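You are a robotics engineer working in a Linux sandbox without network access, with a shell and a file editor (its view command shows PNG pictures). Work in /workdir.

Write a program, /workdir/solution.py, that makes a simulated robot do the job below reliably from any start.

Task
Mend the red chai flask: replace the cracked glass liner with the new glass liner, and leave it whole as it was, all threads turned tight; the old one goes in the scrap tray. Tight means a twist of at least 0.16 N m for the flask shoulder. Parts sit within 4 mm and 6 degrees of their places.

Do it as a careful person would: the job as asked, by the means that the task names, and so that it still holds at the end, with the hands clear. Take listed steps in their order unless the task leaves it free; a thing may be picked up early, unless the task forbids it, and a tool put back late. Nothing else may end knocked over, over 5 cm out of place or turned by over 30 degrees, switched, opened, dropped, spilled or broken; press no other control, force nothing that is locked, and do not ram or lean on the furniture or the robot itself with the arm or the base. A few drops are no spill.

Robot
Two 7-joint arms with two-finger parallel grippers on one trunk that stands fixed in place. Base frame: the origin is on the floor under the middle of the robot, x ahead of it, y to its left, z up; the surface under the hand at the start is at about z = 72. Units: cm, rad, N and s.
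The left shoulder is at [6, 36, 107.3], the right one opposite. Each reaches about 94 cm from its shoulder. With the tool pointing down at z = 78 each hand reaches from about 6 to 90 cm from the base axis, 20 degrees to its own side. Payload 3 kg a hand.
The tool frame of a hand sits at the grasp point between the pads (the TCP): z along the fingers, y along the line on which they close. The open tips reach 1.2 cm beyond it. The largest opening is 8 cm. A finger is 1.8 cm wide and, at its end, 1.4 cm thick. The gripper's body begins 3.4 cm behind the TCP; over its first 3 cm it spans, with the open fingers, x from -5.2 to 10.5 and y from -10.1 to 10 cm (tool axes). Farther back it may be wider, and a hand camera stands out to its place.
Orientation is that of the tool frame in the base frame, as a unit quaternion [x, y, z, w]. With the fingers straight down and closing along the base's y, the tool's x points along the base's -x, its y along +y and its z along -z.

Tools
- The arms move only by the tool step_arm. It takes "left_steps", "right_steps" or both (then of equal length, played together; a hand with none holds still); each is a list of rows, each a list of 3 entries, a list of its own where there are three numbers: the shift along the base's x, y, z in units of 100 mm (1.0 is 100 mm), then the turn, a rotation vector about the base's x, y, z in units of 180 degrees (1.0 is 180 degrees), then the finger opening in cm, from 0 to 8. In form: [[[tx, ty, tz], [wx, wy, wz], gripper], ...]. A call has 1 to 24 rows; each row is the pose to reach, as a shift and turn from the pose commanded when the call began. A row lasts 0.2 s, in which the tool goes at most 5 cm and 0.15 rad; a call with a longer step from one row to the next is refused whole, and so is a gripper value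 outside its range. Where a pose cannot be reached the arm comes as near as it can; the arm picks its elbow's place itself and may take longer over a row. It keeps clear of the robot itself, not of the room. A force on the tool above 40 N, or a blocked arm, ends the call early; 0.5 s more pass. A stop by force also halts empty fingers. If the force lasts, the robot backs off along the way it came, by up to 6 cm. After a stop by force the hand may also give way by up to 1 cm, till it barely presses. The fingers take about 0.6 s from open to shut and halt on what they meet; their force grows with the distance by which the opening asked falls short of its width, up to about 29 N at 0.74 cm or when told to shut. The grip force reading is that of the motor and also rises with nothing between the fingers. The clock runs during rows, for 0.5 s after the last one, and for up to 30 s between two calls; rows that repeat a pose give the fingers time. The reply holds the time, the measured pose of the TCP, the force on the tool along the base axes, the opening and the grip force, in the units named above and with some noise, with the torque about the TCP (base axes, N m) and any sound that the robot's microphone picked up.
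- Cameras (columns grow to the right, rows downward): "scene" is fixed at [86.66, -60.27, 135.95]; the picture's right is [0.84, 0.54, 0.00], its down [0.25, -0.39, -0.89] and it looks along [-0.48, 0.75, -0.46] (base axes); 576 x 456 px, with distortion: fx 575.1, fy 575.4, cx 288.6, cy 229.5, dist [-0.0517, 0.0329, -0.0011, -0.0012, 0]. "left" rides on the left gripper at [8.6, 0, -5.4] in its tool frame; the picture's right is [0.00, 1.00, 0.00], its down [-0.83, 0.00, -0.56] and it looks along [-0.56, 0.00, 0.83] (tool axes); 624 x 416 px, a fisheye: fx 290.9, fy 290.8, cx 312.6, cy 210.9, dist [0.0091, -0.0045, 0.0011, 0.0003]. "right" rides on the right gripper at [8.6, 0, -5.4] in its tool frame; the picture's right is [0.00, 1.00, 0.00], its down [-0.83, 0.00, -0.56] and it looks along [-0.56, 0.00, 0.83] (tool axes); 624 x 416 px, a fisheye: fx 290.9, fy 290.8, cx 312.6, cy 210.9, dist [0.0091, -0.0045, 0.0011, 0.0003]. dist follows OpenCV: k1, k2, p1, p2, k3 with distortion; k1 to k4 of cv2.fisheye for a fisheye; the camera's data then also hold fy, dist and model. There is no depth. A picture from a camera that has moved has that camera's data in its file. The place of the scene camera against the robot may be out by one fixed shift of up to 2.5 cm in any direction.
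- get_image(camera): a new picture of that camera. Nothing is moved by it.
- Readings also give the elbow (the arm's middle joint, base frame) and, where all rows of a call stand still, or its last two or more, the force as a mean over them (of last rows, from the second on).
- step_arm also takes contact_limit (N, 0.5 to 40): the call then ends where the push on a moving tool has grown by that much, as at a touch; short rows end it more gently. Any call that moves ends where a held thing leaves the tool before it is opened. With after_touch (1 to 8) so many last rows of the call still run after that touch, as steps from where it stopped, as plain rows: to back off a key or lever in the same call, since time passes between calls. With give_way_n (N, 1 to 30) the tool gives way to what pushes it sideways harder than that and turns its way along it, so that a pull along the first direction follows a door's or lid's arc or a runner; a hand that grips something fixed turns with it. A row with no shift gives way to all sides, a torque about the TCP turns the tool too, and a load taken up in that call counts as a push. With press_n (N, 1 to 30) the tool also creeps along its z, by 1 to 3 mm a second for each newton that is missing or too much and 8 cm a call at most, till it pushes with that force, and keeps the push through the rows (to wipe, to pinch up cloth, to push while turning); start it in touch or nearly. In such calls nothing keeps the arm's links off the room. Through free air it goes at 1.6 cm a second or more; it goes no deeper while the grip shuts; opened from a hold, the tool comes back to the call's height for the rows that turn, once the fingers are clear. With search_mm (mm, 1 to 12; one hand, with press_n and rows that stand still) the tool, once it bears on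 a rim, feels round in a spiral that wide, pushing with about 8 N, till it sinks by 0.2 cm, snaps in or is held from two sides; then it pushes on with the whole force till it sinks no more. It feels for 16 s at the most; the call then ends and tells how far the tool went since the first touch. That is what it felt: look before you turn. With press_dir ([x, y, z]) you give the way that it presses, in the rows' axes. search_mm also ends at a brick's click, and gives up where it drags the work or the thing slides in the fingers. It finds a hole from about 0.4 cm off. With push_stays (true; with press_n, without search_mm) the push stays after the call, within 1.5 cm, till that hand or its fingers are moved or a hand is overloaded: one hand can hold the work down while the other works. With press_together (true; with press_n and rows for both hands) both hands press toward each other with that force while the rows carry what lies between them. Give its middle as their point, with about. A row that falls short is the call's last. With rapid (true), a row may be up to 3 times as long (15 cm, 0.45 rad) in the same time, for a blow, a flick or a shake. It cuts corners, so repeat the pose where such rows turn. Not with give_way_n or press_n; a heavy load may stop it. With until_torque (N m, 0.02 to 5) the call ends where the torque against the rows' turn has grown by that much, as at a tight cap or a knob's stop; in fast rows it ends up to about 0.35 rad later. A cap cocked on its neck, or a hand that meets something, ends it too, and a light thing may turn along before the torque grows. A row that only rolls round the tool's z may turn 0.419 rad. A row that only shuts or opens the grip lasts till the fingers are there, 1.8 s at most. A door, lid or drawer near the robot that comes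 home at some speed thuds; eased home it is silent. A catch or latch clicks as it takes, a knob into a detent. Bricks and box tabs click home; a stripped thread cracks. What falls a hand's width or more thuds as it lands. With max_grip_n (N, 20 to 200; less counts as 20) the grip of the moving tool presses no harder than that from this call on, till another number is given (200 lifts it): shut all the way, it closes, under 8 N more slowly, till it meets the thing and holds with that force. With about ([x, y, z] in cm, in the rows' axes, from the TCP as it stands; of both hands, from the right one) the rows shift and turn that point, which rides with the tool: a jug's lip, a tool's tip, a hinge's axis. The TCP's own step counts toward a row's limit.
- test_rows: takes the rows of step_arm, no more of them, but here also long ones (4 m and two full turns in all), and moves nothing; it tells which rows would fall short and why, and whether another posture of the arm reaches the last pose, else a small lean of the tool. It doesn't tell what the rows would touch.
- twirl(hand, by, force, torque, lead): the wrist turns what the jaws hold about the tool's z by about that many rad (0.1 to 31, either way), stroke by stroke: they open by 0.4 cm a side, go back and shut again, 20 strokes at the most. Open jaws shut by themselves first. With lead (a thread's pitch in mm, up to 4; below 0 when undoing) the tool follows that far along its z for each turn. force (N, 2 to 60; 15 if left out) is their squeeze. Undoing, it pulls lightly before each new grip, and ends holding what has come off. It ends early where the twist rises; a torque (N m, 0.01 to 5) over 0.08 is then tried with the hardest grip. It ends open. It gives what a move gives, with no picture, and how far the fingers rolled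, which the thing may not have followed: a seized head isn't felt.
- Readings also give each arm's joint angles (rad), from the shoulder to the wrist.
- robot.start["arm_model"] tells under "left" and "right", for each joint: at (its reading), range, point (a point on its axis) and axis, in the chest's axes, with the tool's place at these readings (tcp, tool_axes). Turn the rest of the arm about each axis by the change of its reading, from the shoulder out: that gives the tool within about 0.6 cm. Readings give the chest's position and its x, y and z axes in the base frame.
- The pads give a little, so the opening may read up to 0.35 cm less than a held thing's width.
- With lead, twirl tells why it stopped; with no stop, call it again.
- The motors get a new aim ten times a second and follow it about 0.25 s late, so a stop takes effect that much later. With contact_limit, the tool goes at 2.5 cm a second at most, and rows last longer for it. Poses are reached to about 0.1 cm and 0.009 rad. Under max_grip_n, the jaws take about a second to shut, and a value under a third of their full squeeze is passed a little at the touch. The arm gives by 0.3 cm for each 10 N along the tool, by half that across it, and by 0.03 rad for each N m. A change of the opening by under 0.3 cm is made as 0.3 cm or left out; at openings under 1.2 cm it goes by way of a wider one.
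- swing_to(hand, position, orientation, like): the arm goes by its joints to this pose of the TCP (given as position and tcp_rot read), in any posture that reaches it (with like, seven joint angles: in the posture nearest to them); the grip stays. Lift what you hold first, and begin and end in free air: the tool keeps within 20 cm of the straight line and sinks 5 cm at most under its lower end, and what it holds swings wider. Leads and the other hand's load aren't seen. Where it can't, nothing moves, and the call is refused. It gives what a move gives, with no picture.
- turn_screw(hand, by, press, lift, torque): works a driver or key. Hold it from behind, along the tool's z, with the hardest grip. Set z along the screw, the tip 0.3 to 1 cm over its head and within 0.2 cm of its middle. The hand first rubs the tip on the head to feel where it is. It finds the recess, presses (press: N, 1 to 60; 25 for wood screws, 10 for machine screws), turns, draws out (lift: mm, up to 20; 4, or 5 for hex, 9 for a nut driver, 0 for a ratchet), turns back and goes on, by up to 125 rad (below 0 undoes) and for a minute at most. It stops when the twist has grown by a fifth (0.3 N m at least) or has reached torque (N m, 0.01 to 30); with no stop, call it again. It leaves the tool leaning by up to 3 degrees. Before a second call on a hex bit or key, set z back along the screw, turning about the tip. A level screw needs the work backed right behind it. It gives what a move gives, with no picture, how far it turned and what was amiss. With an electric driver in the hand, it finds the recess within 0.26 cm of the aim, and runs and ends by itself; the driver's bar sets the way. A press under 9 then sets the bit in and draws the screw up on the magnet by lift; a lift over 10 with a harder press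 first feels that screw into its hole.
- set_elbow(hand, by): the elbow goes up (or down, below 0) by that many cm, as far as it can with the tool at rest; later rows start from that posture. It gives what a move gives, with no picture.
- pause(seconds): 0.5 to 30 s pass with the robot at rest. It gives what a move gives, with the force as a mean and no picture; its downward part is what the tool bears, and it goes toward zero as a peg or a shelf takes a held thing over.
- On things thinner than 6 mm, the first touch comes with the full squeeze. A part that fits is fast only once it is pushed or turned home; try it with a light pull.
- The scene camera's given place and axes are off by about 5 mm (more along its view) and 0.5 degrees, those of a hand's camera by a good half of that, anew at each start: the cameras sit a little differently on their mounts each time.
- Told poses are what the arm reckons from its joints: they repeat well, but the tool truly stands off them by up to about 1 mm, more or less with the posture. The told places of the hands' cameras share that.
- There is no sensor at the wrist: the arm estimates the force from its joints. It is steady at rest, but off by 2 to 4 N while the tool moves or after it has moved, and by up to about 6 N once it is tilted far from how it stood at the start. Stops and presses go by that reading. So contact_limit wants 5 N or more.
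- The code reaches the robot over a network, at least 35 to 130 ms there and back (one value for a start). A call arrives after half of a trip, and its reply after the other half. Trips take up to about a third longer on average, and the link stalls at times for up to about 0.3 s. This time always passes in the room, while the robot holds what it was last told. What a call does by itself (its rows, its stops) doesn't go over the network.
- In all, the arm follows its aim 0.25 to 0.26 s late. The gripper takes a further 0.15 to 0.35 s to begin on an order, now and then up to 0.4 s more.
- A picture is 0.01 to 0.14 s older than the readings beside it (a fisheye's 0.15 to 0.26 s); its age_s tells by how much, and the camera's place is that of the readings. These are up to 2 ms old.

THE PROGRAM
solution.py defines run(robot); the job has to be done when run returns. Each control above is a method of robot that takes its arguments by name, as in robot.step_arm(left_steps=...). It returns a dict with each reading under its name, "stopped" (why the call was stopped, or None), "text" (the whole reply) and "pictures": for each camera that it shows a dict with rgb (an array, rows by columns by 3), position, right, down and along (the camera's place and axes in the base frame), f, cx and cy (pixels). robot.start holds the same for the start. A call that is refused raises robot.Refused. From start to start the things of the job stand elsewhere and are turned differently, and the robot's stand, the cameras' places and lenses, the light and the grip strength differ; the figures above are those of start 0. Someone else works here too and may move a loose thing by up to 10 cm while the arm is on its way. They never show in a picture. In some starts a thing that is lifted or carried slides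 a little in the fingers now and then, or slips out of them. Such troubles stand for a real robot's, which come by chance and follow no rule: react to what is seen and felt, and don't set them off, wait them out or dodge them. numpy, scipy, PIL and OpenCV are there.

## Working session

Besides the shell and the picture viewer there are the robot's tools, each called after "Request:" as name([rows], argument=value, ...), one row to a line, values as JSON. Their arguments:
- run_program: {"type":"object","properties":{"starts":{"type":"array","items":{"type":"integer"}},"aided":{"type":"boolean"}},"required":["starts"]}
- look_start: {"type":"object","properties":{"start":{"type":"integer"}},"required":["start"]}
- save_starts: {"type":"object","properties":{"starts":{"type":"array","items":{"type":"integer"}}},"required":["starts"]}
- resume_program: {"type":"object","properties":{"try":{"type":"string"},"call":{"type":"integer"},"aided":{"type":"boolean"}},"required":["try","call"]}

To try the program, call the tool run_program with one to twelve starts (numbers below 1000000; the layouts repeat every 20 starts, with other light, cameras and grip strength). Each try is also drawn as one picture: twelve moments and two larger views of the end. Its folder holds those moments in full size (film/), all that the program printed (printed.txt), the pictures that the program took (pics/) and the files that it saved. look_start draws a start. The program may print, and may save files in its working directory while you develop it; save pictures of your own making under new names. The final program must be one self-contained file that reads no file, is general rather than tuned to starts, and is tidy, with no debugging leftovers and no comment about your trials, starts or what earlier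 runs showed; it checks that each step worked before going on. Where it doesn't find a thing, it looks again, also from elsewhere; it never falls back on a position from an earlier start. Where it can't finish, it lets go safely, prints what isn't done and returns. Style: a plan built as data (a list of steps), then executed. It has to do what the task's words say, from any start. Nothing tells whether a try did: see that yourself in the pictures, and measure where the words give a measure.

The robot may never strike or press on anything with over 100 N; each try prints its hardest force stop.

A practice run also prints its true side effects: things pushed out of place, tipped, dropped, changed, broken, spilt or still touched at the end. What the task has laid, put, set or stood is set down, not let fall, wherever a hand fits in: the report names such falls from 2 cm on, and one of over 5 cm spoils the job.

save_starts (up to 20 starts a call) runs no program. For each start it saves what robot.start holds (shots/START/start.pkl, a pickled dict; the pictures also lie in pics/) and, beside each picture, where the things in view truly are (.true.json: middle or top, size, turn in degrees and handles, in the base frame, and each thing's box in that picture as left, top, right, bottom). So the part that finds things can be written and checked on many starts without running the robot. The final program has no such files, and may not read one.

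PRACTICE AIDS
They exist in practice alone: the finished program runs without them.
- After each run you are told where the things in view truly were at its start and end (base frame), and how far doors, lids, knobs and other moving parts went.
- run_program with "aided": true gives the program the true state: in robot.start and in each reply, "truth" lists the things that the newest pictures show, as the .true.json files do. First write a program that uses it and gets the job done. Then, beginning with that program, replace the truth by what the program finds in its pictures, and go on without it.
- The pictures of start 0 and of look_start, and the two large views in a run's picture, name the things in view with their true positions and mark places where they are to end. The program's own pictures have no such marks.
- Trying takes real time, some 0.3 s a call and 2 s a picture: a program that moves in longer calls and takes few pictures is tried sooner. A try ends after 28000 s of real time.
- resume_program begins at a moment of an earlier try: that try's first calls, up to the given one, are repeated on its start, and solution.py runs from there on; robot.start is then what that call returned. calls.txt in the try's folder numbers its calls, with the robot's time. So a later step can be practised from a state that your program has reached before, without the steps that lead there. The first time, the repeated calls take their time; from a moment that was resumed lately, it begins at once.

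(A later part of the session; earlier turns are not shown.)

View /workdir/tmp/a.png

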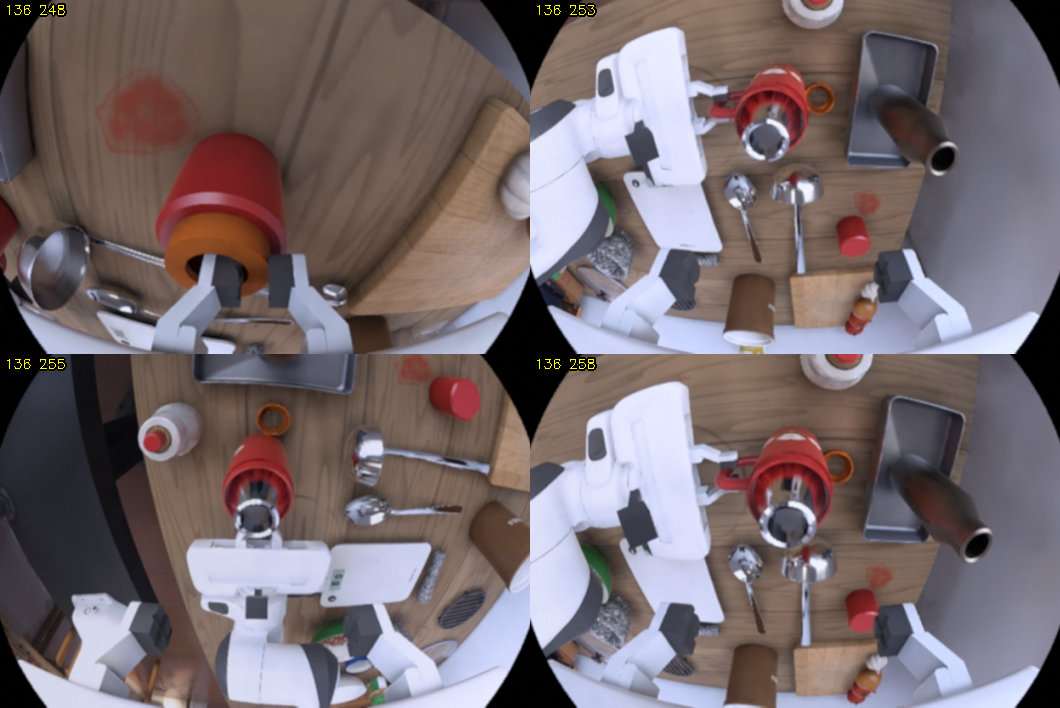

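```bash
cd /workdir; wc main.py; cmp main.py solution.py && echo same; sed -n 1,420p main.py
```

```text
 1109  6260 52686 main.py
same
"""Mend the chai flask: swap its cracked glass liner for the new one and close it up again.

The right hand steadies the flask by its handle and carries the new liner; the left hand does the rest.
Every part is round, so each is found as a set of circles in the pictures of the hand cameras.
Units are cm, degrees and N. A pose is (x, y, z, yaw, pitch); a part's place is the middle of its top rim.
"""
from contextlib import suppress
from dataclasses import dataclass

import cv2
import numpy as np
from scipy.spatial.transform import Rotation

TABLE = 72.0
OPEN = 8.0
CLOSING = np.array([1.05, 0.7, 0.35, 0])    # the fingers close by these steps, so as not to strike the part
LOOK_HEIGHT = 8.3           # of the grasp point over a part that is being measured
TRAVEL_Z = 98.5             # empty fingers pass over everything at this height
SEARCH_Z = 102.0
TRAY_SIZE = np.array([20.0, 11.0])
TRAY_RIM, TRAY_FLOOR = 3.5, 0.4
HANDLE_REACH, HANDLE_HEIGHT, HANDLE_WIDTH = 6.8, 7.3, 1.15
HOLD_PITCH = 10.0
THREAD_PITCH_MM, THREAD_LENGTH = 4, 0.78
THREAD_TURN = 2 * np.pi * 10 * THREAD_LENGTH / THREAD_PITCH_MM
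TIGHT_TORQUE = 0.25         # N m, well over the 0.16 that counts as tight
FINGERTIP = 1.2             # beyond the grasp point
ASKEW = 14.0                # a stopper that leans more than this is wedged in the shoulder


@dataclass(frozen=True)
class Grip:
    depth: float            # of the grasp point under the part's top rim
    width: float            # of what lies between the fingers
    squeeze: float          # the opening asked for, which holds firmly without crushing
    opening: float = OPEN   # of the fingers as they come and go
    side: float = 0.0       # of the grasp point off the part's axis, along the closing line

    @property
    def top(self):
        """The middle of the part's top in the tool's axes."""
        return np.array([0.0, -self.side, -self.depth])


@dataclass(frozen=True)
class Part:
    name: str
    height: float           # from its foot to its top rim
    radius: float
    seat: float             # height of its top rim over the table in the whole flask
    rims: tuple             # circular edges: radius, depth under the top, visible arc (0 faces the camera)
    tints: tuple            # colour, inner and outer radius, depth under the top
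    grip: Grip = Grip(0.0, 0.0, 0.0)
    knob: float = 0.0       # what stands above the top rim
    support: float = 0.35   # how well the rims must lie on edges for the part to count as seen


LINER_RIMS, NECK_GRIP = ((1.35, 0.02, 0, 360), (1.9, 0.05, 0, 360)), Grip(0.8, 3.7, 3.35)
CASING = Part("casing", 14.0, 3.6, 14.0,
              ((3.12, 0.0, -100, 100), (3.42, 0.0, 0, 360)), (("red", 3.1, 3.4, 0.0),))
CUP = Part("cup", 5.9, 3.1, 22.7,
           ((2.84, 0.0, 0, 360), (3.12, 0.38, -120, 120), (3.12, 6.0, -50, 50)), (("red", 0.0, 1.0, 5.2),),
           Grip(2.4, 6.2, 5.95))
SHOULDER = Part("shoulder", 7.4, 3.7, 20.0,
                ((1.8, 0.0, -110, 110), (2.8, 0.15, 0, 360), (1.25, -1.65, 70, 290)),
                (("red", 0.0, 0.9, -1.2), ("grey", 2.0, 2.6, 0.0)),
                Grip(1.1, 5.5, 5.25), knob=1.9)
STOPPER = Part("stopper", 3.3, 1.6, 21.9, ((1.16, 0.2, 60, 300), (1.16, 2.0, -85, 85)), (), Grip(0.0, 2.3, 2.05, 5.0))
RING = Part("seal ring", 1.3, 2.2, 18.2,
            ((1.27, 0.0, 0, 360), (2.22, 0.0, 0, 360), (2.22, 1.3, -60, 60)), (("orange", 1.4, 2.1, 0.0),),
            Grip(-0.15, 4.4, 4.1))
OLD_LINER = Part("cracked liner", 17.2, 2.9, 17.8, LINER_RIMS, (("dark", 0.0, 1.2, 0.0),), NECK_GRIP, support=0.46)
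NEW_LINER = Part("new liner", 17.2, 2.9, 17.8, LINER_RIMS,
                 (("steel", 0.0, 1.25, 0.0), ("white", 1.45, 1.8, 0.0), ("glint", 1.45, 1.8, 0.0),
                  ("shade", 0.9, 1.25, 0.0), ("shade", 2.0, 2.3, 0.0)), NECK_GRIP, support=0.46)
WALL_GRIP = Grip(-0.65, 1.1, 0.85, opening=2.0, side=1.66)     # off a neck, the soft ring stays round only in this grip
HIGH_GRIP = Grip(0.4, 5.5, 5.25)                               # on the shoulder, keeps the palm off a wedged stopper


class Failure(Exception):
    """A step cannot be finished."""


class Dropped(Failure):
    """The held part has left the fingers."""


def heading(angle):
    return np.array([np.cos(np.radians(angle)), np.sin(np.radians(angle))])


def bearing(offset):
    return np.degrees(np.arctan2(offset[1], offset[0]))


def turned(offsets, angle):
    """Level offsets, turned about the vertical."""
    return offsets[..., :1] * heading(angle) + offsets[..., 1:2] * heading(angle + 90)


def apart(a, b):
    return np.hypot(a[..., 0] - b[0], a[..., 1] - b[1])


def grid(low, high, step, z=0.0):
    x, y = np.meshgrid(np.arange(low[0], high[0] + 1e-6, step), np.arange(low[1], high[1] + 1e-6, step))
    return np.dstack([x, y, np.full_like(x, z)])


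# ---------------------------------------------------------------- pictures

def blur(image, sigma):
    return cv2.GaussianBlur(np.asarray(image, np.float32), (0, 0), sigma)


def grow(image, cells):
    return cv2.dilate(image, cv2.getStructuringElement(cv2.MORPH_ELLIPSE, (2 * int(cells) + 1,) * 2))


def correlate(image, kernel):
    return cv2.filter2D(np.ascontiguousarray(image), -1, kernel.astype(np.float32), borderType=cv2.BORDER_CONSTANT)


def edge_field(image, sigma):
    """Cosine and sine of twice the edge normal, about 1 long on an edge whatever its contrast."""
    smooth = blur(image, sigma)
    gx, gy = (cv2.Sobel(smooth, cv2.CV_32F, dx, 1 - dx, scale=1 / 8) for dx in (1, 0))
    xx, yy, xy = (gx * gx).sum(-1), (gy * gy).sum(-1), (gx * gy).sum(-1)
    return np.dstack([xx - yy, 2 * xy]) / (2 * blur(xx + yy, 3 * sigma) + 2 * (0.04 / sigma) ** 2)[..., None]


def colour_masks(image):
    """Colour classes, judged against the wood of the table so that light and colour cast drop out."""
    red, green, blue = cv2.split(blur(image, 1.0))
    layers = np.dstack([red - green - (green - blue), red - blue, green])
    woody = (layers[..., 1] > 0.12) & (abs(layers[..., 0] - 0.06) < 0.12) & (green > np.log(60))
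    wood = np.median(layers[woody], axis=0) if woody.any() else np.array([0.05, 0.35, 4.8], np.float32)
    hue, warmth, light = cv2.split(layers - wood)
    grey = (warmth < -0.2) & (abs(hue) < 0.2)
    return {
        "wood": (abs(hue) < 0.09) & (warmth > -0.17) & (warmth < 0.25) & (light > -0.7) & (light < 0.45),
        "brown": (hue > -0.09) & (hue < 0.6) & (warmth > -0.17) & (warmth < 0.7) & (light > -0.8),
        "red": (hue > 0.5) & (warmth - hue < 0.2),
        "orange": (warmth - hue > 0.8) & (warmth + hue > 0.2),
        "grey": grey,
        "white": grey & (light > 0),
        "steel": grey & (light < 0.4),
        "dark": light < -0.7,
        "glint": blue > blur(blue, 7) + 0.06,
        "shade": blue < blur(blue, 7) - 0.03,
    }


class View:
    """A picture of a hand camera, with the camera's place corrected by its hand's calibration."""

    def __init__(self, picture, hand):
        self.hand = hand
        self.axes = np.array([picture[key] for key in ("right", "down", "along")], float)
        self.told_place = np.array(picture["position"], float)
        self.focal = np.array([picture["f"], picture["fy"]])
        self.middle = np.array([picture["cx"], picture["cy"]])
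        self.bend = [*picture["dist"][::-1], 1]
        self.image = np.log(np.asarray(picture["rgb"], np.float32) + 6)
        self.edges = edge_field(self.image, 0.9)
        self.colours = colour_masks(self.image)

    @property
    def eye(self):
        return self.told_place + self.hand.camera_shift @ self.axes

    def pixels(self, points):
        p = (points - self.eye) @ self.axes.T
        r = np.hypot(p[..., 0], p[..., 1]) + 1e-9
        angle = np.arctan2(r, p[..., 2])
        scale = angle * np.polyval(self.bend, angle * angle) / r
        return p[..., :2] * scale[..., None] * self.focal + self.middle

    def read(self, layer, points):
        """The values of a picture layer where a two-dimensional array of points appears."""
        uv = self.pixels(points).astype(np.float32)
        return cv2.remap(np.asarray(layer, np.float32), uv[..., 0], uv[..., 1], cv2.INTER_LINEAR)

    def shows(self, colour, points):
        return self.read(self.colours[colour], points)


def rim_support(view, part, poses):
    """How well the part's rims lie on edges, for rows of x, y, z and the lean toward x and y."""
    axis = np.column_stack([poses[:, 3:], np.ones(len(poses))])
    axis /= np.linalg.norm(axis, axis=1, keepdims=True)
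    toward = view.eye - poses[:, :3]
    toward -= axis * (toward * axis).sum(1, keepdims=True)
    toward /= np.linalg.norm(toward, axis=1, keepdims=True)
    radius, depth, angle = np.array([(r, d, a) for r, d, first, last in part.rims
                                     for a in np.radians(np.arange(first + 3, last, 6))]).T[..., None]
    outward = np.cos(angle) * toward[:, None] + np.sin(angle) * np.cross(axis, toward)[:, None]
    points = poses[:, None, :3] - depth * axis[:, None] + radius * outward
    du, dv = np.moveaxis(view.pixels(points + 0.05 * np.cross(axis[:, None], outward)) - view.pixels(points), -1, 0)
    edges = view.read(view.edges, points)
    return ((edges[..., 0] * (dv * dv - du * du) - edges[..., 1] * 2 * du * dv) / (du * du + dv * dv + 1e-12)).mean(1)


def fit(view, part, start, spread):
    """The pose near `start` that the rims support best, and that support. Rows of `spread` span the search."""
    rng = np.random.default_rng(0)
    pose, spread = np.pad(start, (0, 5 - len(start))), np.array(spread, float)
    for count in (1500,) + (240,) * 9:
        trials = pose + rng.standard_normal((count, len(spread))) @ spread
        trials[0] = pose
        best = trials[np.argsort(-rim_support(view, part, trials))[:20]]
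        pose = best[0] if count > 240 else best[:8].mean(0)
        spread = (best - pose) / 4
    return pose, rim_support(view, part, pose[None])[0]


def fit_level(view, part, place):
    pose, support = fit(view, part, place, np.eye(5)[:2] * 0.15)
    return pose[:3], support


def fit_height(view, part, place):
    """Like fit_level, but the part's size in the picture tells its height as well."""
    ray = (place - view.eye) / np.linalg.norm(place - view.eye)
    pose, support = fit(view, part, place, np.vstack([np.eye(5)[:2] * 0.12, np.r_[0.6 * ray, 0, 0]]))
    return pose[:3], support


def likeness(view, part, plane):
    """For each point of a level 1 mm grid, how much the picture looks like the part's top being there."""
    offsets = grid((-4, -4), (4, 4), 0.1)
    distance, angle = apart(offsets, (0, 0)), np.arctan2(offsets[..., 1], offsets[..., 0])
    band = sum(np.exp(-((distance - r) / 0.06) ** 2) for r, depth, _, _ in part.rims if abs(depth) < 0.2)
    cosine, sine = cv2.split(edge_field(view.read(view.image, plane), 1.0))
    score = 0
    for sector in range(5):
        arc = band * ((angle + np.pi) // (0.4 * np.pi) % 5 == sector)
        arc /= arc.sum()
        agreement = correlate(cosine, arc * np.cos(2 * angle)) + correlate(sine, arc * np.sin(2 * angle))
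        score += np.sqrt(agreement.clip(0)) / 5
    score = score ** 2
    for colour, inner, outer, depth in part.tints:
        patch = (distance >= inner) & (distance <= outer)
        score *= np.clip(correlate(view.shows(colour, plane - [0, 0, depth]), patch / patch.sum()) / 0.65, 0, 1)
    return score


def locate(view, part, near, reach):
    """The place of the upright part within `reach` of `near` and at its height, or None."""
    plane = grid(near - reach - 4, near + reach + 4, 0.1, near[2])
    score = likeness(view, part, plane) * (apart(plane, near) < reach)
    best, found = 0.008, None
    for _ in range(4):
        if score.max() < best:
            break
        peak = plane.reshape(-1, 3)[score.argmax()]
        place, support = fit_level(view, part, peak)
        if support > part.support and score.max() * support ** 2 > best:
            best, found = score.max() * support ** 2, place
        score = score * (apart(plane, peak) > 1.5)
    return found


def locate_by_size(view, part, near, reach):
    """Like locate, but the height is left open, as it must be for a camera that is not yet calibrated."""
    places = [locate(view, part, near + [0, 0, rise], reach) for rise in (-1.6, -0.8, 0, 0.8, 1.6)]
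    fits = [fit_height(view, part, place) for place in places if place is not None]
    return max(fits, key=lambda fitted: fitted[1])[0] if fits else None


def mouth_up(view, cup):
    """Whether the standing cup shows its inside, which is darker than its wall."""
    toward = bearing(view.eye - cup)
    wall = [[cup + [*CUP.radius * heading(toward + angle), -depth] for angle in range(-40, 41, 10)]
            for depth in (1, 2, 3)]
    face = grid(cup - 1.5, cup + 1.5, 0.25, cup[2])
    return view.read(view.image, face)[..., 0].mean() < view.read(view.image, np.array(wall))[..., 0].mean() - 0.1


def find_stopper(view, shoulder):
    """The stopper's top, its lean and the direction of that lean; it rides up in its seat as it leans."""
    slopes = grid((-0.8, -0.8), (0.8, 0.8), 0.04, 1.0).reshape(-1, 3)
    axes = slopes / np.linalg.norm(slopes, axis=1, keepdims=True)
    tops = shoulder + 2.65 * axes + np.outer(1.25 * apart(axes, (0, 0)) - 0.75, [0, 0, 1])
    best = rim_support(view, STOPPER, np.column_stack([tops, slopes[:, :2]])).argmax()
    return tops[best], np.degrees(np.arccos(axes[best, 2])), bearing(axes[best])


def spot_in_views(views, part, near, reach):
    """The rough place on which several views agree, or None."""
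    plane = grid(near - reach, near + reach, 0.1, near[2])
    score = blur(sum(grow(np.maximum(likeness(view, part, plane), 0), 4) for view in views), 3)
    return plane.reshape(-1, 3)[score.argmax()] if score.max() > 0.03 * len(views) else None


def find_flask(views):
    """The rough place of the cup, as the top of a red column with a white collar, or None."""
    stripes = (("red", 3), ("red", 7), ("red", 11), ("white", 14.5), ("red", 19), ("red", 21.5))
    score = blur(np.mean([view.shows(colour, CELLS + [0, 0, z]) for view in views for colour, z in stripes], 0), 2)
    return CELLS.reshape(-1, 3)[score.argmax()] + [0, 0, CUP.seat] if score.max() > 0.35 else None


def find_handle(views, axis):
    """The direction in which the red handle stands off the flask's axis, or None."""
    reach, height = np.array([(4.8, 11.0), (5.6, 11.0), (6.4, 10.6), (7.0, 9.5), (7.0, 8.0), (7.0, 6.5), (7.0, 5.0)]).T
    angles = np.arange(-180.0, 180.0)
    score = np.zeros(len(angles))
    for sideways, weight in ((-1.3, -1), (-0.3, 1), (0, 1), (0.3, 1), (1.3, -1)):
        level = np.array([turned(np.column_stack([reach, np.full_like(reach, sideways)]), a) for a in angles])
        points = np.dstack([level + axis[:2], np.tile(TABLE + height, (len(angles), 1))])
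        for view in views:
            eye = view.eye[:2] - axis[:2]
            beside_body = abs(level @ [eye[1], -eye[0]]) > (CASING.radius + 0.4) * apart(level, eye)
            score += weight * (view.shows("red", points) * beside_body).mean(1)
    score = sum(np.roll(score, k) for k in range(-3, 4)) / 7
    return angles[score.argmax()] if score.max() > 0.8 else None


def find_tray(views, near, reach):
    """The middle and the heading of the grey tray, by the outline of its rim, or None."""
    plane = grid(near - reach - 12, near + reach + 12, 0.2, TABLE + TRAY_RIM)
    edges = np.mean([blur(edge_field(view.read(view.image, plane), 1.0), 1.0) for view in views], axis=0)
    wood = np.mean([view.shows("wood", plane) for view in views], axis=0)
    grey = np.mean([view.shows("steel", plane) for view in views], axis=0)
    offsets = grid((-13, -13), (13, 13), 0.2)
    best, found = 0.07, None
    for angle in range(-90, 90, 3):
        beyond = abs(turned(offsets, -angle)) - TRAY_SIZE / 2
        out = beyond.max(-1)
        rim = (abs(out + 0.1) < 0.25) * np.where(beyond[..., 0] > beyond[..., 1], 1, -1)
        along = heading(2 * angle)
        score = correlate(edges[..., 0] * float(along[0]) + edges[..., 1] * float(along[1]), rim / abs(rim).sum())
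        inside, around = (out < -0.4) & (out > -2.5), (out > 0.4) & (out < 1.6)
        score = score.clip(0) * correlate(grey, inside / inside.sum())
        score *= np.sqrt(correlate(wood, around / around.sum()).clip(0)) * (apart(plane, near) < reach)
        if score.max() > best:
            best, found = score.max(), (plane.reshape(-1, 3)[score.argmax()], angle)
    return found


# ---------------------------------------------------------------- the table

CELL = 0.5
CELLS = grid((10, -70), (105, 60), CELL, TABLE)


def at_cells(layer, points):
    index = np.rint((points[..., :2] - CELLS[0, 0, :2]) / CELL).astype(int)
    return layer[index[..., 1].clip(0, len(layer) - 1), index[..., 0].clip(0, layer.shape[1] - 1)]


def box_cells(middle, angle, size):
    return (abs(turned(CELLS[..., :2] - middle[:2], -angle)) < np.array(size) / 2).all(-1)


def distance_to_edge(cells):
    return cv2.distanceTransform(cells.astype(np.uint8), cv2.DIST_L2, 5) * CELL


def map_table(views, movable):
    """The table top and the clutter on it; the cells under the `movable` things count as bare."""
    def votes(colour, height):
        return sum(view.shows(colour, CELLS + [0, 0, height]) for view in views)

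    bare = ((votes("wood", 0) > 2.5) | movable).astype(np.uint8)
    outlines, _ = cv2.findContours(cv2.morphologyEx(bare, cv2.MORPH_OPEN, np.ones((5, 5))),
                                   cv2.RETR_EXTERNAL, cv2.CHAIN_APPROX_SIMPLE)
    top = cv2.fillConvexPoly(np.zeros_like(bare), cv2.convexHull(max(outlines, key=cv2.contourArea)), 1)
    inland = distance_to_edge(top)
    clutter = ((votes("brown", 0) < 2.5) & (inland > 2)) | ((votes("brown", 6) < 1.5) & (inland > 6))
    return inland > 0, clutter & ~movable


def hand_outline(hand, places, yaws, load):
    """The underside of the hand and its load at these places: pairs of points and height over the grasp point."""
    def patch(low, high):
        return grid(low, high, 1.0).reshape(-1, 3)[:, :2]

    def disc(radius):
        points = patch((-radius, -radius), (radius, radius))
        return np.vstack([points[apart(points, (0, 0)) < radius], [radius * heading(a) for a in range(0, 360, 20)]])

    def placed(offsets):
        return places[:, None] + np.einsum("nk,kim->mni", offsets, [heading(yaws), heading(yaws + 90)])

    back = hand.shoulder - places
    wrists = places + 9 * back / np.linalg.norm(back, axis=1, keepdims=True)
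    outline = [(placed(patch((-10.5, -10), (5.5, 10))), 3.4), (placed(patch((-1, -6.5), (1, 6.5))), -1.2),
               (wrists[:, None] + disc(6), 14.0)]
    if load:
        outline.append((places[:, None] + disc(load.radius + hand.held_by.side), -FINGERTIP + 0.5 - load.height))
    return outline


def lowest_pass(heights, outline, gap):
    """The lowest height of the grasp point at which the outline keeps `gap` sideways from all that stands there."""
    tops = np.where(heights > 0, heights + 1.0, -10).astype(np.float32)
    tops = grow(tops, gap / CELL)
    return TABLE + np.max([at_cells(tops, points).max(1) - level for points, level in outline], axis=0)


def elbow_room(heights, outline, z):
    """The widest gap, up to 4 cm, that the outline keeps from everything with the grasp point at height z."""
    return sum(0.5 * (lowest_pass(heights, outline, gap) <= z) for gap in np.arange(0.5, 4.1, 0.5))


# ---------------------------------------------------------------- the hands

def attitude(yaw, pitch):
    """The fingers point `pitch` below level; when they point down at yaw 0, the camera is on the robot's side."""
    out, (c, s) = heading(yaw), heading(pitch)
    x, z = np.array([*(-out * s), c]), np.array([*(-out * c), -s])
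    return Rotation.from_matrix(np.column_stack([x, np.cross(z, x), z]))


class Hand:
    """One arm with its gripper and its camera."""

    def __init__(self, robot, readings, side):
        self.robot, self.readings, self.side = robot, readings, side
```

```bash
cd /workdir; sed -n 420,780p main.py
```

```text
        self.robot, self.readings, self.side = robot, readings, side
        self.sign = 1 if side == "left" else -1
        self.shoulder = np.array([6.0, 36.0 * self.sign])
        self.yaws = self.sign * np.arange(-180.0, 46.0, 15.0)
        self.opening = OPEN
        self.camera_shift = np.zeros(3)
        self.load = self.held_by = self.first_seen = None
        self.heard = ""

    @property
    def position(self):
        return np.array(self.readings[f"{self.side}_position"], float)

    @property
    def rotation(self):
        return Rotation.from_quat(self.readings[f"{self.side}_tcp_rot"])

    @property
    def width(self):
        return self.readings[f"{self.side}_gripper_width"]

    @property
    def pose(self):
        x, y, z = self.rotation.as_matrix().T
        joints = np.degrees(self.readings[f"{self.side}_joint angles"])
        wound = self.sign * (joints[6] - joints[0] - joints[2])
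        yaw = wound + (np.degrees(np.arctan2(-y[0], y[1])) - wound + 180) % 360 - 180
        return np.array([*self.position, yaw, np.degrees(np.arctan2(-z[2], x[2]))])

    def call(self, control, **arguments):
        """Use a control and return why it stopped early, or an empty string."""
        reply = getattr(self.robot, control)(**arguments)
        self.readings.update(reply)
        self.heard += reply.get("heard", "")
        stopped = reply["stopped"] or ""
        if self.load and "left the tool" in stopped:
            raise Dropped(f"the {self.load.name} slipped out of the fingers")
        return stopped

    def follow(self, path, step=3.5, touch=None, twist=None):
        """Go through the poses of `path` by at most `step` a row. False if a `touch`, a `twist` or a block ended it."""
        limits = {name: limit for name, limit in (("contact_limit", touch), ("until_torque", twist)) if limit}
        path = np.vstack([self.pose, path])
        legs = np.diff(path, axis=0)
        marks = np.r_[0, np.cumsum(np.maximum(np.linalg.norm(legs[:, :3], axis=1) / step,
                                              np.linalg.norm(legs[:, 3:], axis=1) / 7.0) + 1e-6)]
        paces = np.ones(int(marks[-1]) + 2)
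        paces[[0, -1]] = 0.5
        poses = np.column_stack([np.interp(np.cumsum(paces) / paces.sum() * marks[-1], marks, c) for c in path.T])
        for first in range(0, len(poses), 24):
            rows = [[list((pose[:3] - self.position) / 10),
                     list((attitude(*pose[3:]) * self.rotation.inv()).as_rotvec() / np.pi), self.opening]
                    for pose in poses[first:first + 24]]
            if self.call("step_arm", **{f"{self.side}_steps": rows}, **limits):
                return False
        return True

    def move(self, pose, step=3.5, touch=None, twist=None):
        return self.follow([np.r_[pose, self.pose[len(pose):]]], step, touch, twist)

    def move_z(self, z, step=3.5, touch=None):
        return self.move([*self.position[:2], z], step, touch)

    def travel(self, place, yaw):
        """Take the empty hand, pointing down, over everything to a place."""
        goal, start = np.array([*place, yaw, 90.0]), self.pose
        path = [goal]
        if apart(start, goal) > 2 or abs(start[3] - yaw) > 10:
            path = [np.r_[end[:2], max(end[2], TRAVEL_Z), end[3:]] for end in (start, goal)] + path
        for pose in path:
            if np.abs((pose - self.pose) / [1, 1, 1, 10, 10]).max() > 0.25 and not self.follow([pose]):
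                break
        if np.linalg.norm(self.position - place) > 1:
            raise Failure(f"the {self.side} hand cannot get to {np.round(place, 1)}")

    def rest(self):
        self.travel([44, 36 * self.sign, 108], 0)

    def grip(self, *openings):
        """Take the fingers through these openings, and wait until they have arrived or bear on something."""
        self.opening = openings[-1]
        self.call("step_arm", **{f"{self.side}_steps": [[[0, 0, 0], [0, 0, 0], w] for w in (*openings, self.opening)]})
        for _ in range(3):
            if self.gripping or abs(self.width - self.opening) < 0.15:
                break
            self.call("pause", seconds=0.5)

    def release(self):
        self.load = None
        if self.width < OPEN - 0.3:
            self.grip(OPEN)

    def withdraw(self, z):
        """Open the fingers and rise to z. False if the ring has clung to the inner finger and is now held again."""
        self.grip(self.held_by.opening)
        self.move_z(z, step=0.5)
        if self.held_by is WALL_GRIP:
            self.grip(WALL_GRIP.squeeze)
        return not self.gripping

    @property
    def gripping(self):
        return self.readings[f"{self.side}_grip_force"] > 4 and self.width > 0.5

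    def twirl(self, **arguments):
        self.opening = OPEN
        return self.call("twirl", hand=self.side, **arguments)

    def look(self):
        return View(self.robot.get_image(camera=self.side)["pictures"][self.side], self)

    def see_load(self):
        """The load's top and axis in the tool's axes, as the camera shows them, or None."""
        view, up = self.look(), self.rotation.apply([0, 0, -1])
        start = np.r_[self.position + self.rotation.apply(self.held_by.top), up[:2] / up[2]]
        best, support = None, 0.3
        for lean, margin in ((0.0, 0.05), (0.04, 0.15)):
            for slide in np.arange(0, self.held_by.depth + FINGERTIP, 0.6):
                spread = np.diag([0.2, 0.2, 0.3, lean, lean])
                pose, fitted = fit(view, self.load, start - np.r_[slide * up, 0, 0], spread)
                if fitted > support + margin:
                    best, support = pose, fitted
        if best is None:
            return None
        axis = np.r_[best[3:], 1]
        return self.rotation.inv().apply([best[:3] - self.position, axis / np.linalg.norm(axis)])

    def pose_for(self, place, yaw):
        """The pose of the hand that stands its load upright at `place`, allowing for any slide in the fingers."""
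        if not self.gripping:
            raise Dropped(f"the {self.load.name} is no longer in the fingers")
        top, pitch, seen = self.held_by.top, 90.0, self.see_load()
        if seen is not None and self.first_seen is not None:
            slide, lean = seen - self.first_seen
            if np.linalg.norm(slide) > 0.3 or abs(lean[0]) > 0.03:
                top, pitch = top + slide * [1, 0, 1], np.degrees(np.arccos(lean[0]))
        return np.r_[place - attitude(yaw, pitch).apply(top), yaw, pitch]


# ---------------------------------------------------------------- the job

NUDGES = [reach * heading(angle) for reach in (0.22, 0.42) for angle in (-90, 30, 150, -30, -150, 90)]


class Job:
    """What is known of the table and the flask, and the steps that change it."""

    def __init__(self, robot):
        readings = dict(robot.start)
        self.left, self.right = Hand(robot, readings, "left"), Hand(robot, readings, "right")
        self.stack = [CASING, OLD_LINER, RING, SHOULDER, CUP]       # what is in the flask, from the bottom up
        self.loose = {}                                             # the places of the other parts
        self.axis = self.handle = self.tray = self.table = self.clutter = None
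        self.held = False

    # What stands where.

    def seat_of(self, part):
        return np.r_[self.axis, TABLE + part.seat]

    def place_of(self, part):
        return self.loose[part] if part in self.loose else self.seat_of(part)

    def on_axis(self, place):
        return apart(place, self.axis) < 2

    def loaded_hand(self):
        return next((hand for hand in (self.left, self.right) if hand.load), None)

    def handle_cells(self, start, end, width):
        return box_cells(self.axis + (start + end) / 2 * heading(self.handle), self.handle, (end - start, width))

    def corridor(self):
        """The cells that the right hand needs to hold the handle."""
        return self.handle_cells(0, 10, 9) | self.handle_cells(9.5, 41, 21)

    def heights(self, without=None):
        """The height of what stands on each cell of the table."""
        layers = [12.0 * self.clutter, TRAY_RIM * box_cells(*self.tray, TRAY_SIZE), 12.0 * self.handle_cells(0, 8, 2),
                  19.0 * self.held * self.handle_cells(10, 41, 21)]
        for part in [*self.stack, *self.loose]:
            if part is not without:
                place = self.place_of(part)
                layers.append((place[2] + part.knob - TABLE) * (apart(CELLS, place) < part.radius + 0.3))
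        return np.max(layers, axis=0)

    def yaw_at(self, hand, part, place, grip):
        """The turn of the hand that leaves it the most room at this place."""
        if self.held and self.on_axis(place):
            return self.handle + 90
        places = place[:2] + grip.side * heading(hand.yaws + 90).T
        heights = self.heights(without=part) * (apart(CELLS, place) > 4.2)
        room = elbow_room(heights, hand_outline(hand, places, hand.yaws, None), place[2] - grip.depth)
        return hand.yaws[np.argmax(np.minimum(room, 3) - abs(hand.yaws) / 200)]

    def parking(self, hand, part, aside=0):
        """A free place on the table for the part, at least `aside` from the flask toward the hand's own side."""
        heights = np.maximum(self.heights(without=part), 18.0 * (apart(CELLS, self.tray[0]) < OLD_LINER.radius))
        free = self.table & (heights == 0) & ~self.corridor()
        space = distance_to_edge(free) - part.radius
        reach = apart(CELLS, hand.shoulder)
        fits = (space > 1) & (reach > 30) & (reach < 76) & (hand.sign * (CELLS[..., 1] - self.axis[1]) > aside)
        spots = CELLS[::3, ::3][fits[::3, ::3]]
        if not len(spots):
            raise Failure(f"there is no room on the table for the {part.name}")
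        places, yaws = np.repeat(spots, len(hand.yaws), axis=0), np.tile(hand.yaws, len(spots))
        room = elbow_room(heights, hand_outline(hand, places[:, :2], yaws, None), TABLE + part.height - part.grip.depth)
        inland = distance_to_edge(self.table & (reach < 84))
        merit = (np.minimum(room, 3) + np.minimum(at_cells(space, places), 3) / 2
                 + np.minimum(at_cells(inland, places), 16) / 4 - apart(places, hand.position) / 30 - abs(yaws) / 200)
        if room.max() < 1:
            raise Failure(f"there is no room for the hand to set the {part.name} down")
        return places[np.argmax(merit - 100 * (room < 1))] + [0, 0, part.height]

    # Finding things.

    def survey(self):
        """Find everything; where something is not seen, look again from other places."""
        for shift in ((0, 0, 0), (6, 5, 4)):
            with suppress(Failure):
                return self.look_around(shift)
        self.look_around((-2, -5, -2))

    def look_around(self, shift):
        """Look at the table from both sides, and calibrate both hand cameras on the cup."""
        far = []
        for hand in (self.left, self.right):
            for place, yaw in (((36, 22, 110), 0), ((52, 25, 110), -90)):
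                hand.travel(np.add(place, shift) * [1, hand.sign, 1], yaw * hand.sign)
                far.append(hand.look())
            hand.rest()
        cup = find_flask(far)
        if cup is None:
            raise Failure("the flask is not in sight")
        self.axis = cup[:2]
        close = self.calibrate(self.right) + self.calibrate(self.left)
        self.handle = find_handle(close[-3:], self.axis)
        self.tray = find_tray(far + close, cup, 35)
        liner = spot_in_views(far, NEW_LINER, np.r_[self.axis, TABLE + NEW_LINER.height], 45)
        if self.handle is None or self.tray is None or liner is None:
            raise Failure("the flask's handle, the new liner and the tray are not all in sight")
        self.loose[NEW_LINER] = liner
        movable = (box_cells(*self.tray, TRAY_SIZE + 4) | self.handle_cells(0, 10, 7)
                   | (apart(CELLS, self.axis) < 6) | (apart(CELLS, liner) < 5))
        self.table, self.clutter = map_table(far + close + [self.right.look()], movable)

    def calibrate(self, hand):
        """Find the shift of the hand's camera that makes the cup stand in one place from three sides."""
        for _ in range(4):
            hand.camera_shift = np.zeros(3)
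            views, rows, seen = [], [], []
            for yaw in hand.sign * np.array([45, -45, -135]):
                hand.travel(self.place_of(CUP) + [0, 0, LOOK_HEIGHT], yaw)
                view = hand.look()
                place = locate_by_size(view, CUP, self.place_of(CUP), 12)
                if place is not None:
                    self.axis = place[:2]
                    views.append(view)
                    rows.append(np.column_stack([np.eye(3)[:, :2], -view.axes.T]))
                    seen.append(place - [0, 0, TABLE + CUP.seat])
            if len(views) == 3:
                answer = np.linalg.lstsq(np.vstack(rows), np.hstack(seen), rcond=None)[0]
                if abs(np.vstack(rows) @ answer - np.hstack(seen)).max() < 0.3:
                    self.axis, hand.camera_shift = answer[:2], answer[2:]
                    hand.rest()
                    return views
        hand.rest()
        raise Failure(f"the {hand.side} camera does not see the cup steadily")

    def sight(self, hand, part, grip=None):
        """Measure the part from right above it, following it if it has been moved; leaves the hand there."""
        place, misses = self.place_of(part), 0
        for _ in range(10):
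            yaw = self.yaw_at(hand, part, place, grip or part.grip)
            over = place + [0, 0, LOOK_HEIGHT]
            if misses:
                over = np.r_[place[:2] + 3 * heading(120 * misses), max(over[2], TRAVEL_Z) + misses]
            hand.travel(over, yaw - hand.sign * 50 * (misses % 3))
            seen = locate(hand.look(), part, place, 3 if self.held and part in self.stack and misses < 2 else 13)
            if seen is None:
                misses += 1
                if misses > 5:
                    break
                continue
            if part in self.loose:
                self.loose[part] = seen
            else:
                self.axis = seen[:2]
            if not misses and apart(seen, place) < 1:
                return seen
            place, misses = seen, 0
        raise Failure(f"the {part.name} is not in sight")

    def sight_tray(self, hand):
        """The place for a liner in the tray's middle, as seen from where the hand is or else from higher up."""
        for _ in range(4):
            if tray := find_tray([hand.look()], self.tray[0], 12):
                self.tray = tray
                return np.r_[tray[0][:2], TABLE + TRAY_FLOOR + OLD_LINER.height]
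            hand.move_z(hand.position[2] + 3, step=1.2)
        raise Failure("the scrap tray is not in sight")

    # Handling parts.

    def grasp(self, hand, part, grip=None):
        """Grip the part from above, having seen from close by that it is still there."""
        grip = grip or part.grip
        for _ in range(5):
            hand.release()
            place = self.sight(hand, part, grip)
            if part is SHOULDER and find_stopper(hand.look(), place)[1] > ASKEW:
                grip = HIGH_GRIP
            hand.move(place + [0, 0, part.knob + 3], step=2)
            seen, support = fit_level(hand.look(), part, place)
            if support > 0.37 and apart(seen, place) < 0.5:
                goal = place - hand.rotation.apply(grip.top)
                hand.held_by, hand.opening = grip, grip.opening
                hand.move([*goal[:2], place[2] + part.knob + 2.5], step=0.5)
                hand.move(goal + [0, 0, 1.0], step=0.5, touch=9)
                hand.move(goal, step=0.1, touch=6)
                if abs(hand.position[2] - goal[2]) < 0.25:
                    hand.grip(*grip.squeeze + CLOSING)
                    if hand.gripping and hand.width < grip.width + 0.35:
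                        return
                if not hand.withdraw(place[2] + part.knob + 3):
                    return
        raise Failure(f"the {part.name} cannot be gripped")

    def take(self, hand, part):
        """From now on the gripped part is the hand's load."""
        hand.load = part
        if self.loose.pop(part, None) is None:
            self.stack.remove(part)
        hand.first_seen = hand.see_load()

    def fetch(self, hand, part, grip=None):
        self.grasp(hand, part, grip)
        self.take(hand, part)

    def carry(self, hand, place, yaw):
        """Take the load to above a place, as low as the things on the way allow even if it slides in the fingers."""
        start, share = hand.pose, np.linspace(0, 1, 50)
        end = place[:2] + hand.held_by.side * heading(yaw + 90)
        way, yaws = start[:2] + share[:, None] * (end - start[:2]), start[3] + share * (yaw - start[3])
        clear = lowest_pass(self.heights(), hand_outline(hand, way, yaws, hand.load), 1.5)
        levels = np.maximum(clear[:-1], clear[1:]).clip(TABLE + FINGERTIP + 0.5 + hand.load.height)
        levels[0] = max(levels[0], start[2])
        levels = np.minimum(np.maximum.accumulate(levels), np.maximum.accumulate(levels[::-1])[::-1])
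        path = [[*way[point], z, yaws[point], start[4]] for leg, z in enumerate(levels) for point in (leg, leg + 1)]
        if not hand.follow(path, step=1.5):
            raise Failure(f"the {hand.load.name} meets something on its way")

    def lower(self, hand, place, yaw):
        """Lower the load until it rests at the place; where it bears on a rim, try a little to the side."""
        pace = 0.25 if self.on_axis(place) else 0.5
        for nudge in [np.zeros(2)] * 2 + NUDGES:
            goal = hand.pose_for(place + np.r_[nudge, 0], yaw)
            hand.move([*goal[:2], hand.position[2], *goal[3:]])
            if hand.move([*goal[:2], goal[2] + 1.3], step=pace, touch=9):
                hand.move([*goal[:2], goal[2] - 0.4], step=0.1, touch=7)
            if hand.position[2] < goal[2] + 0.35:
```

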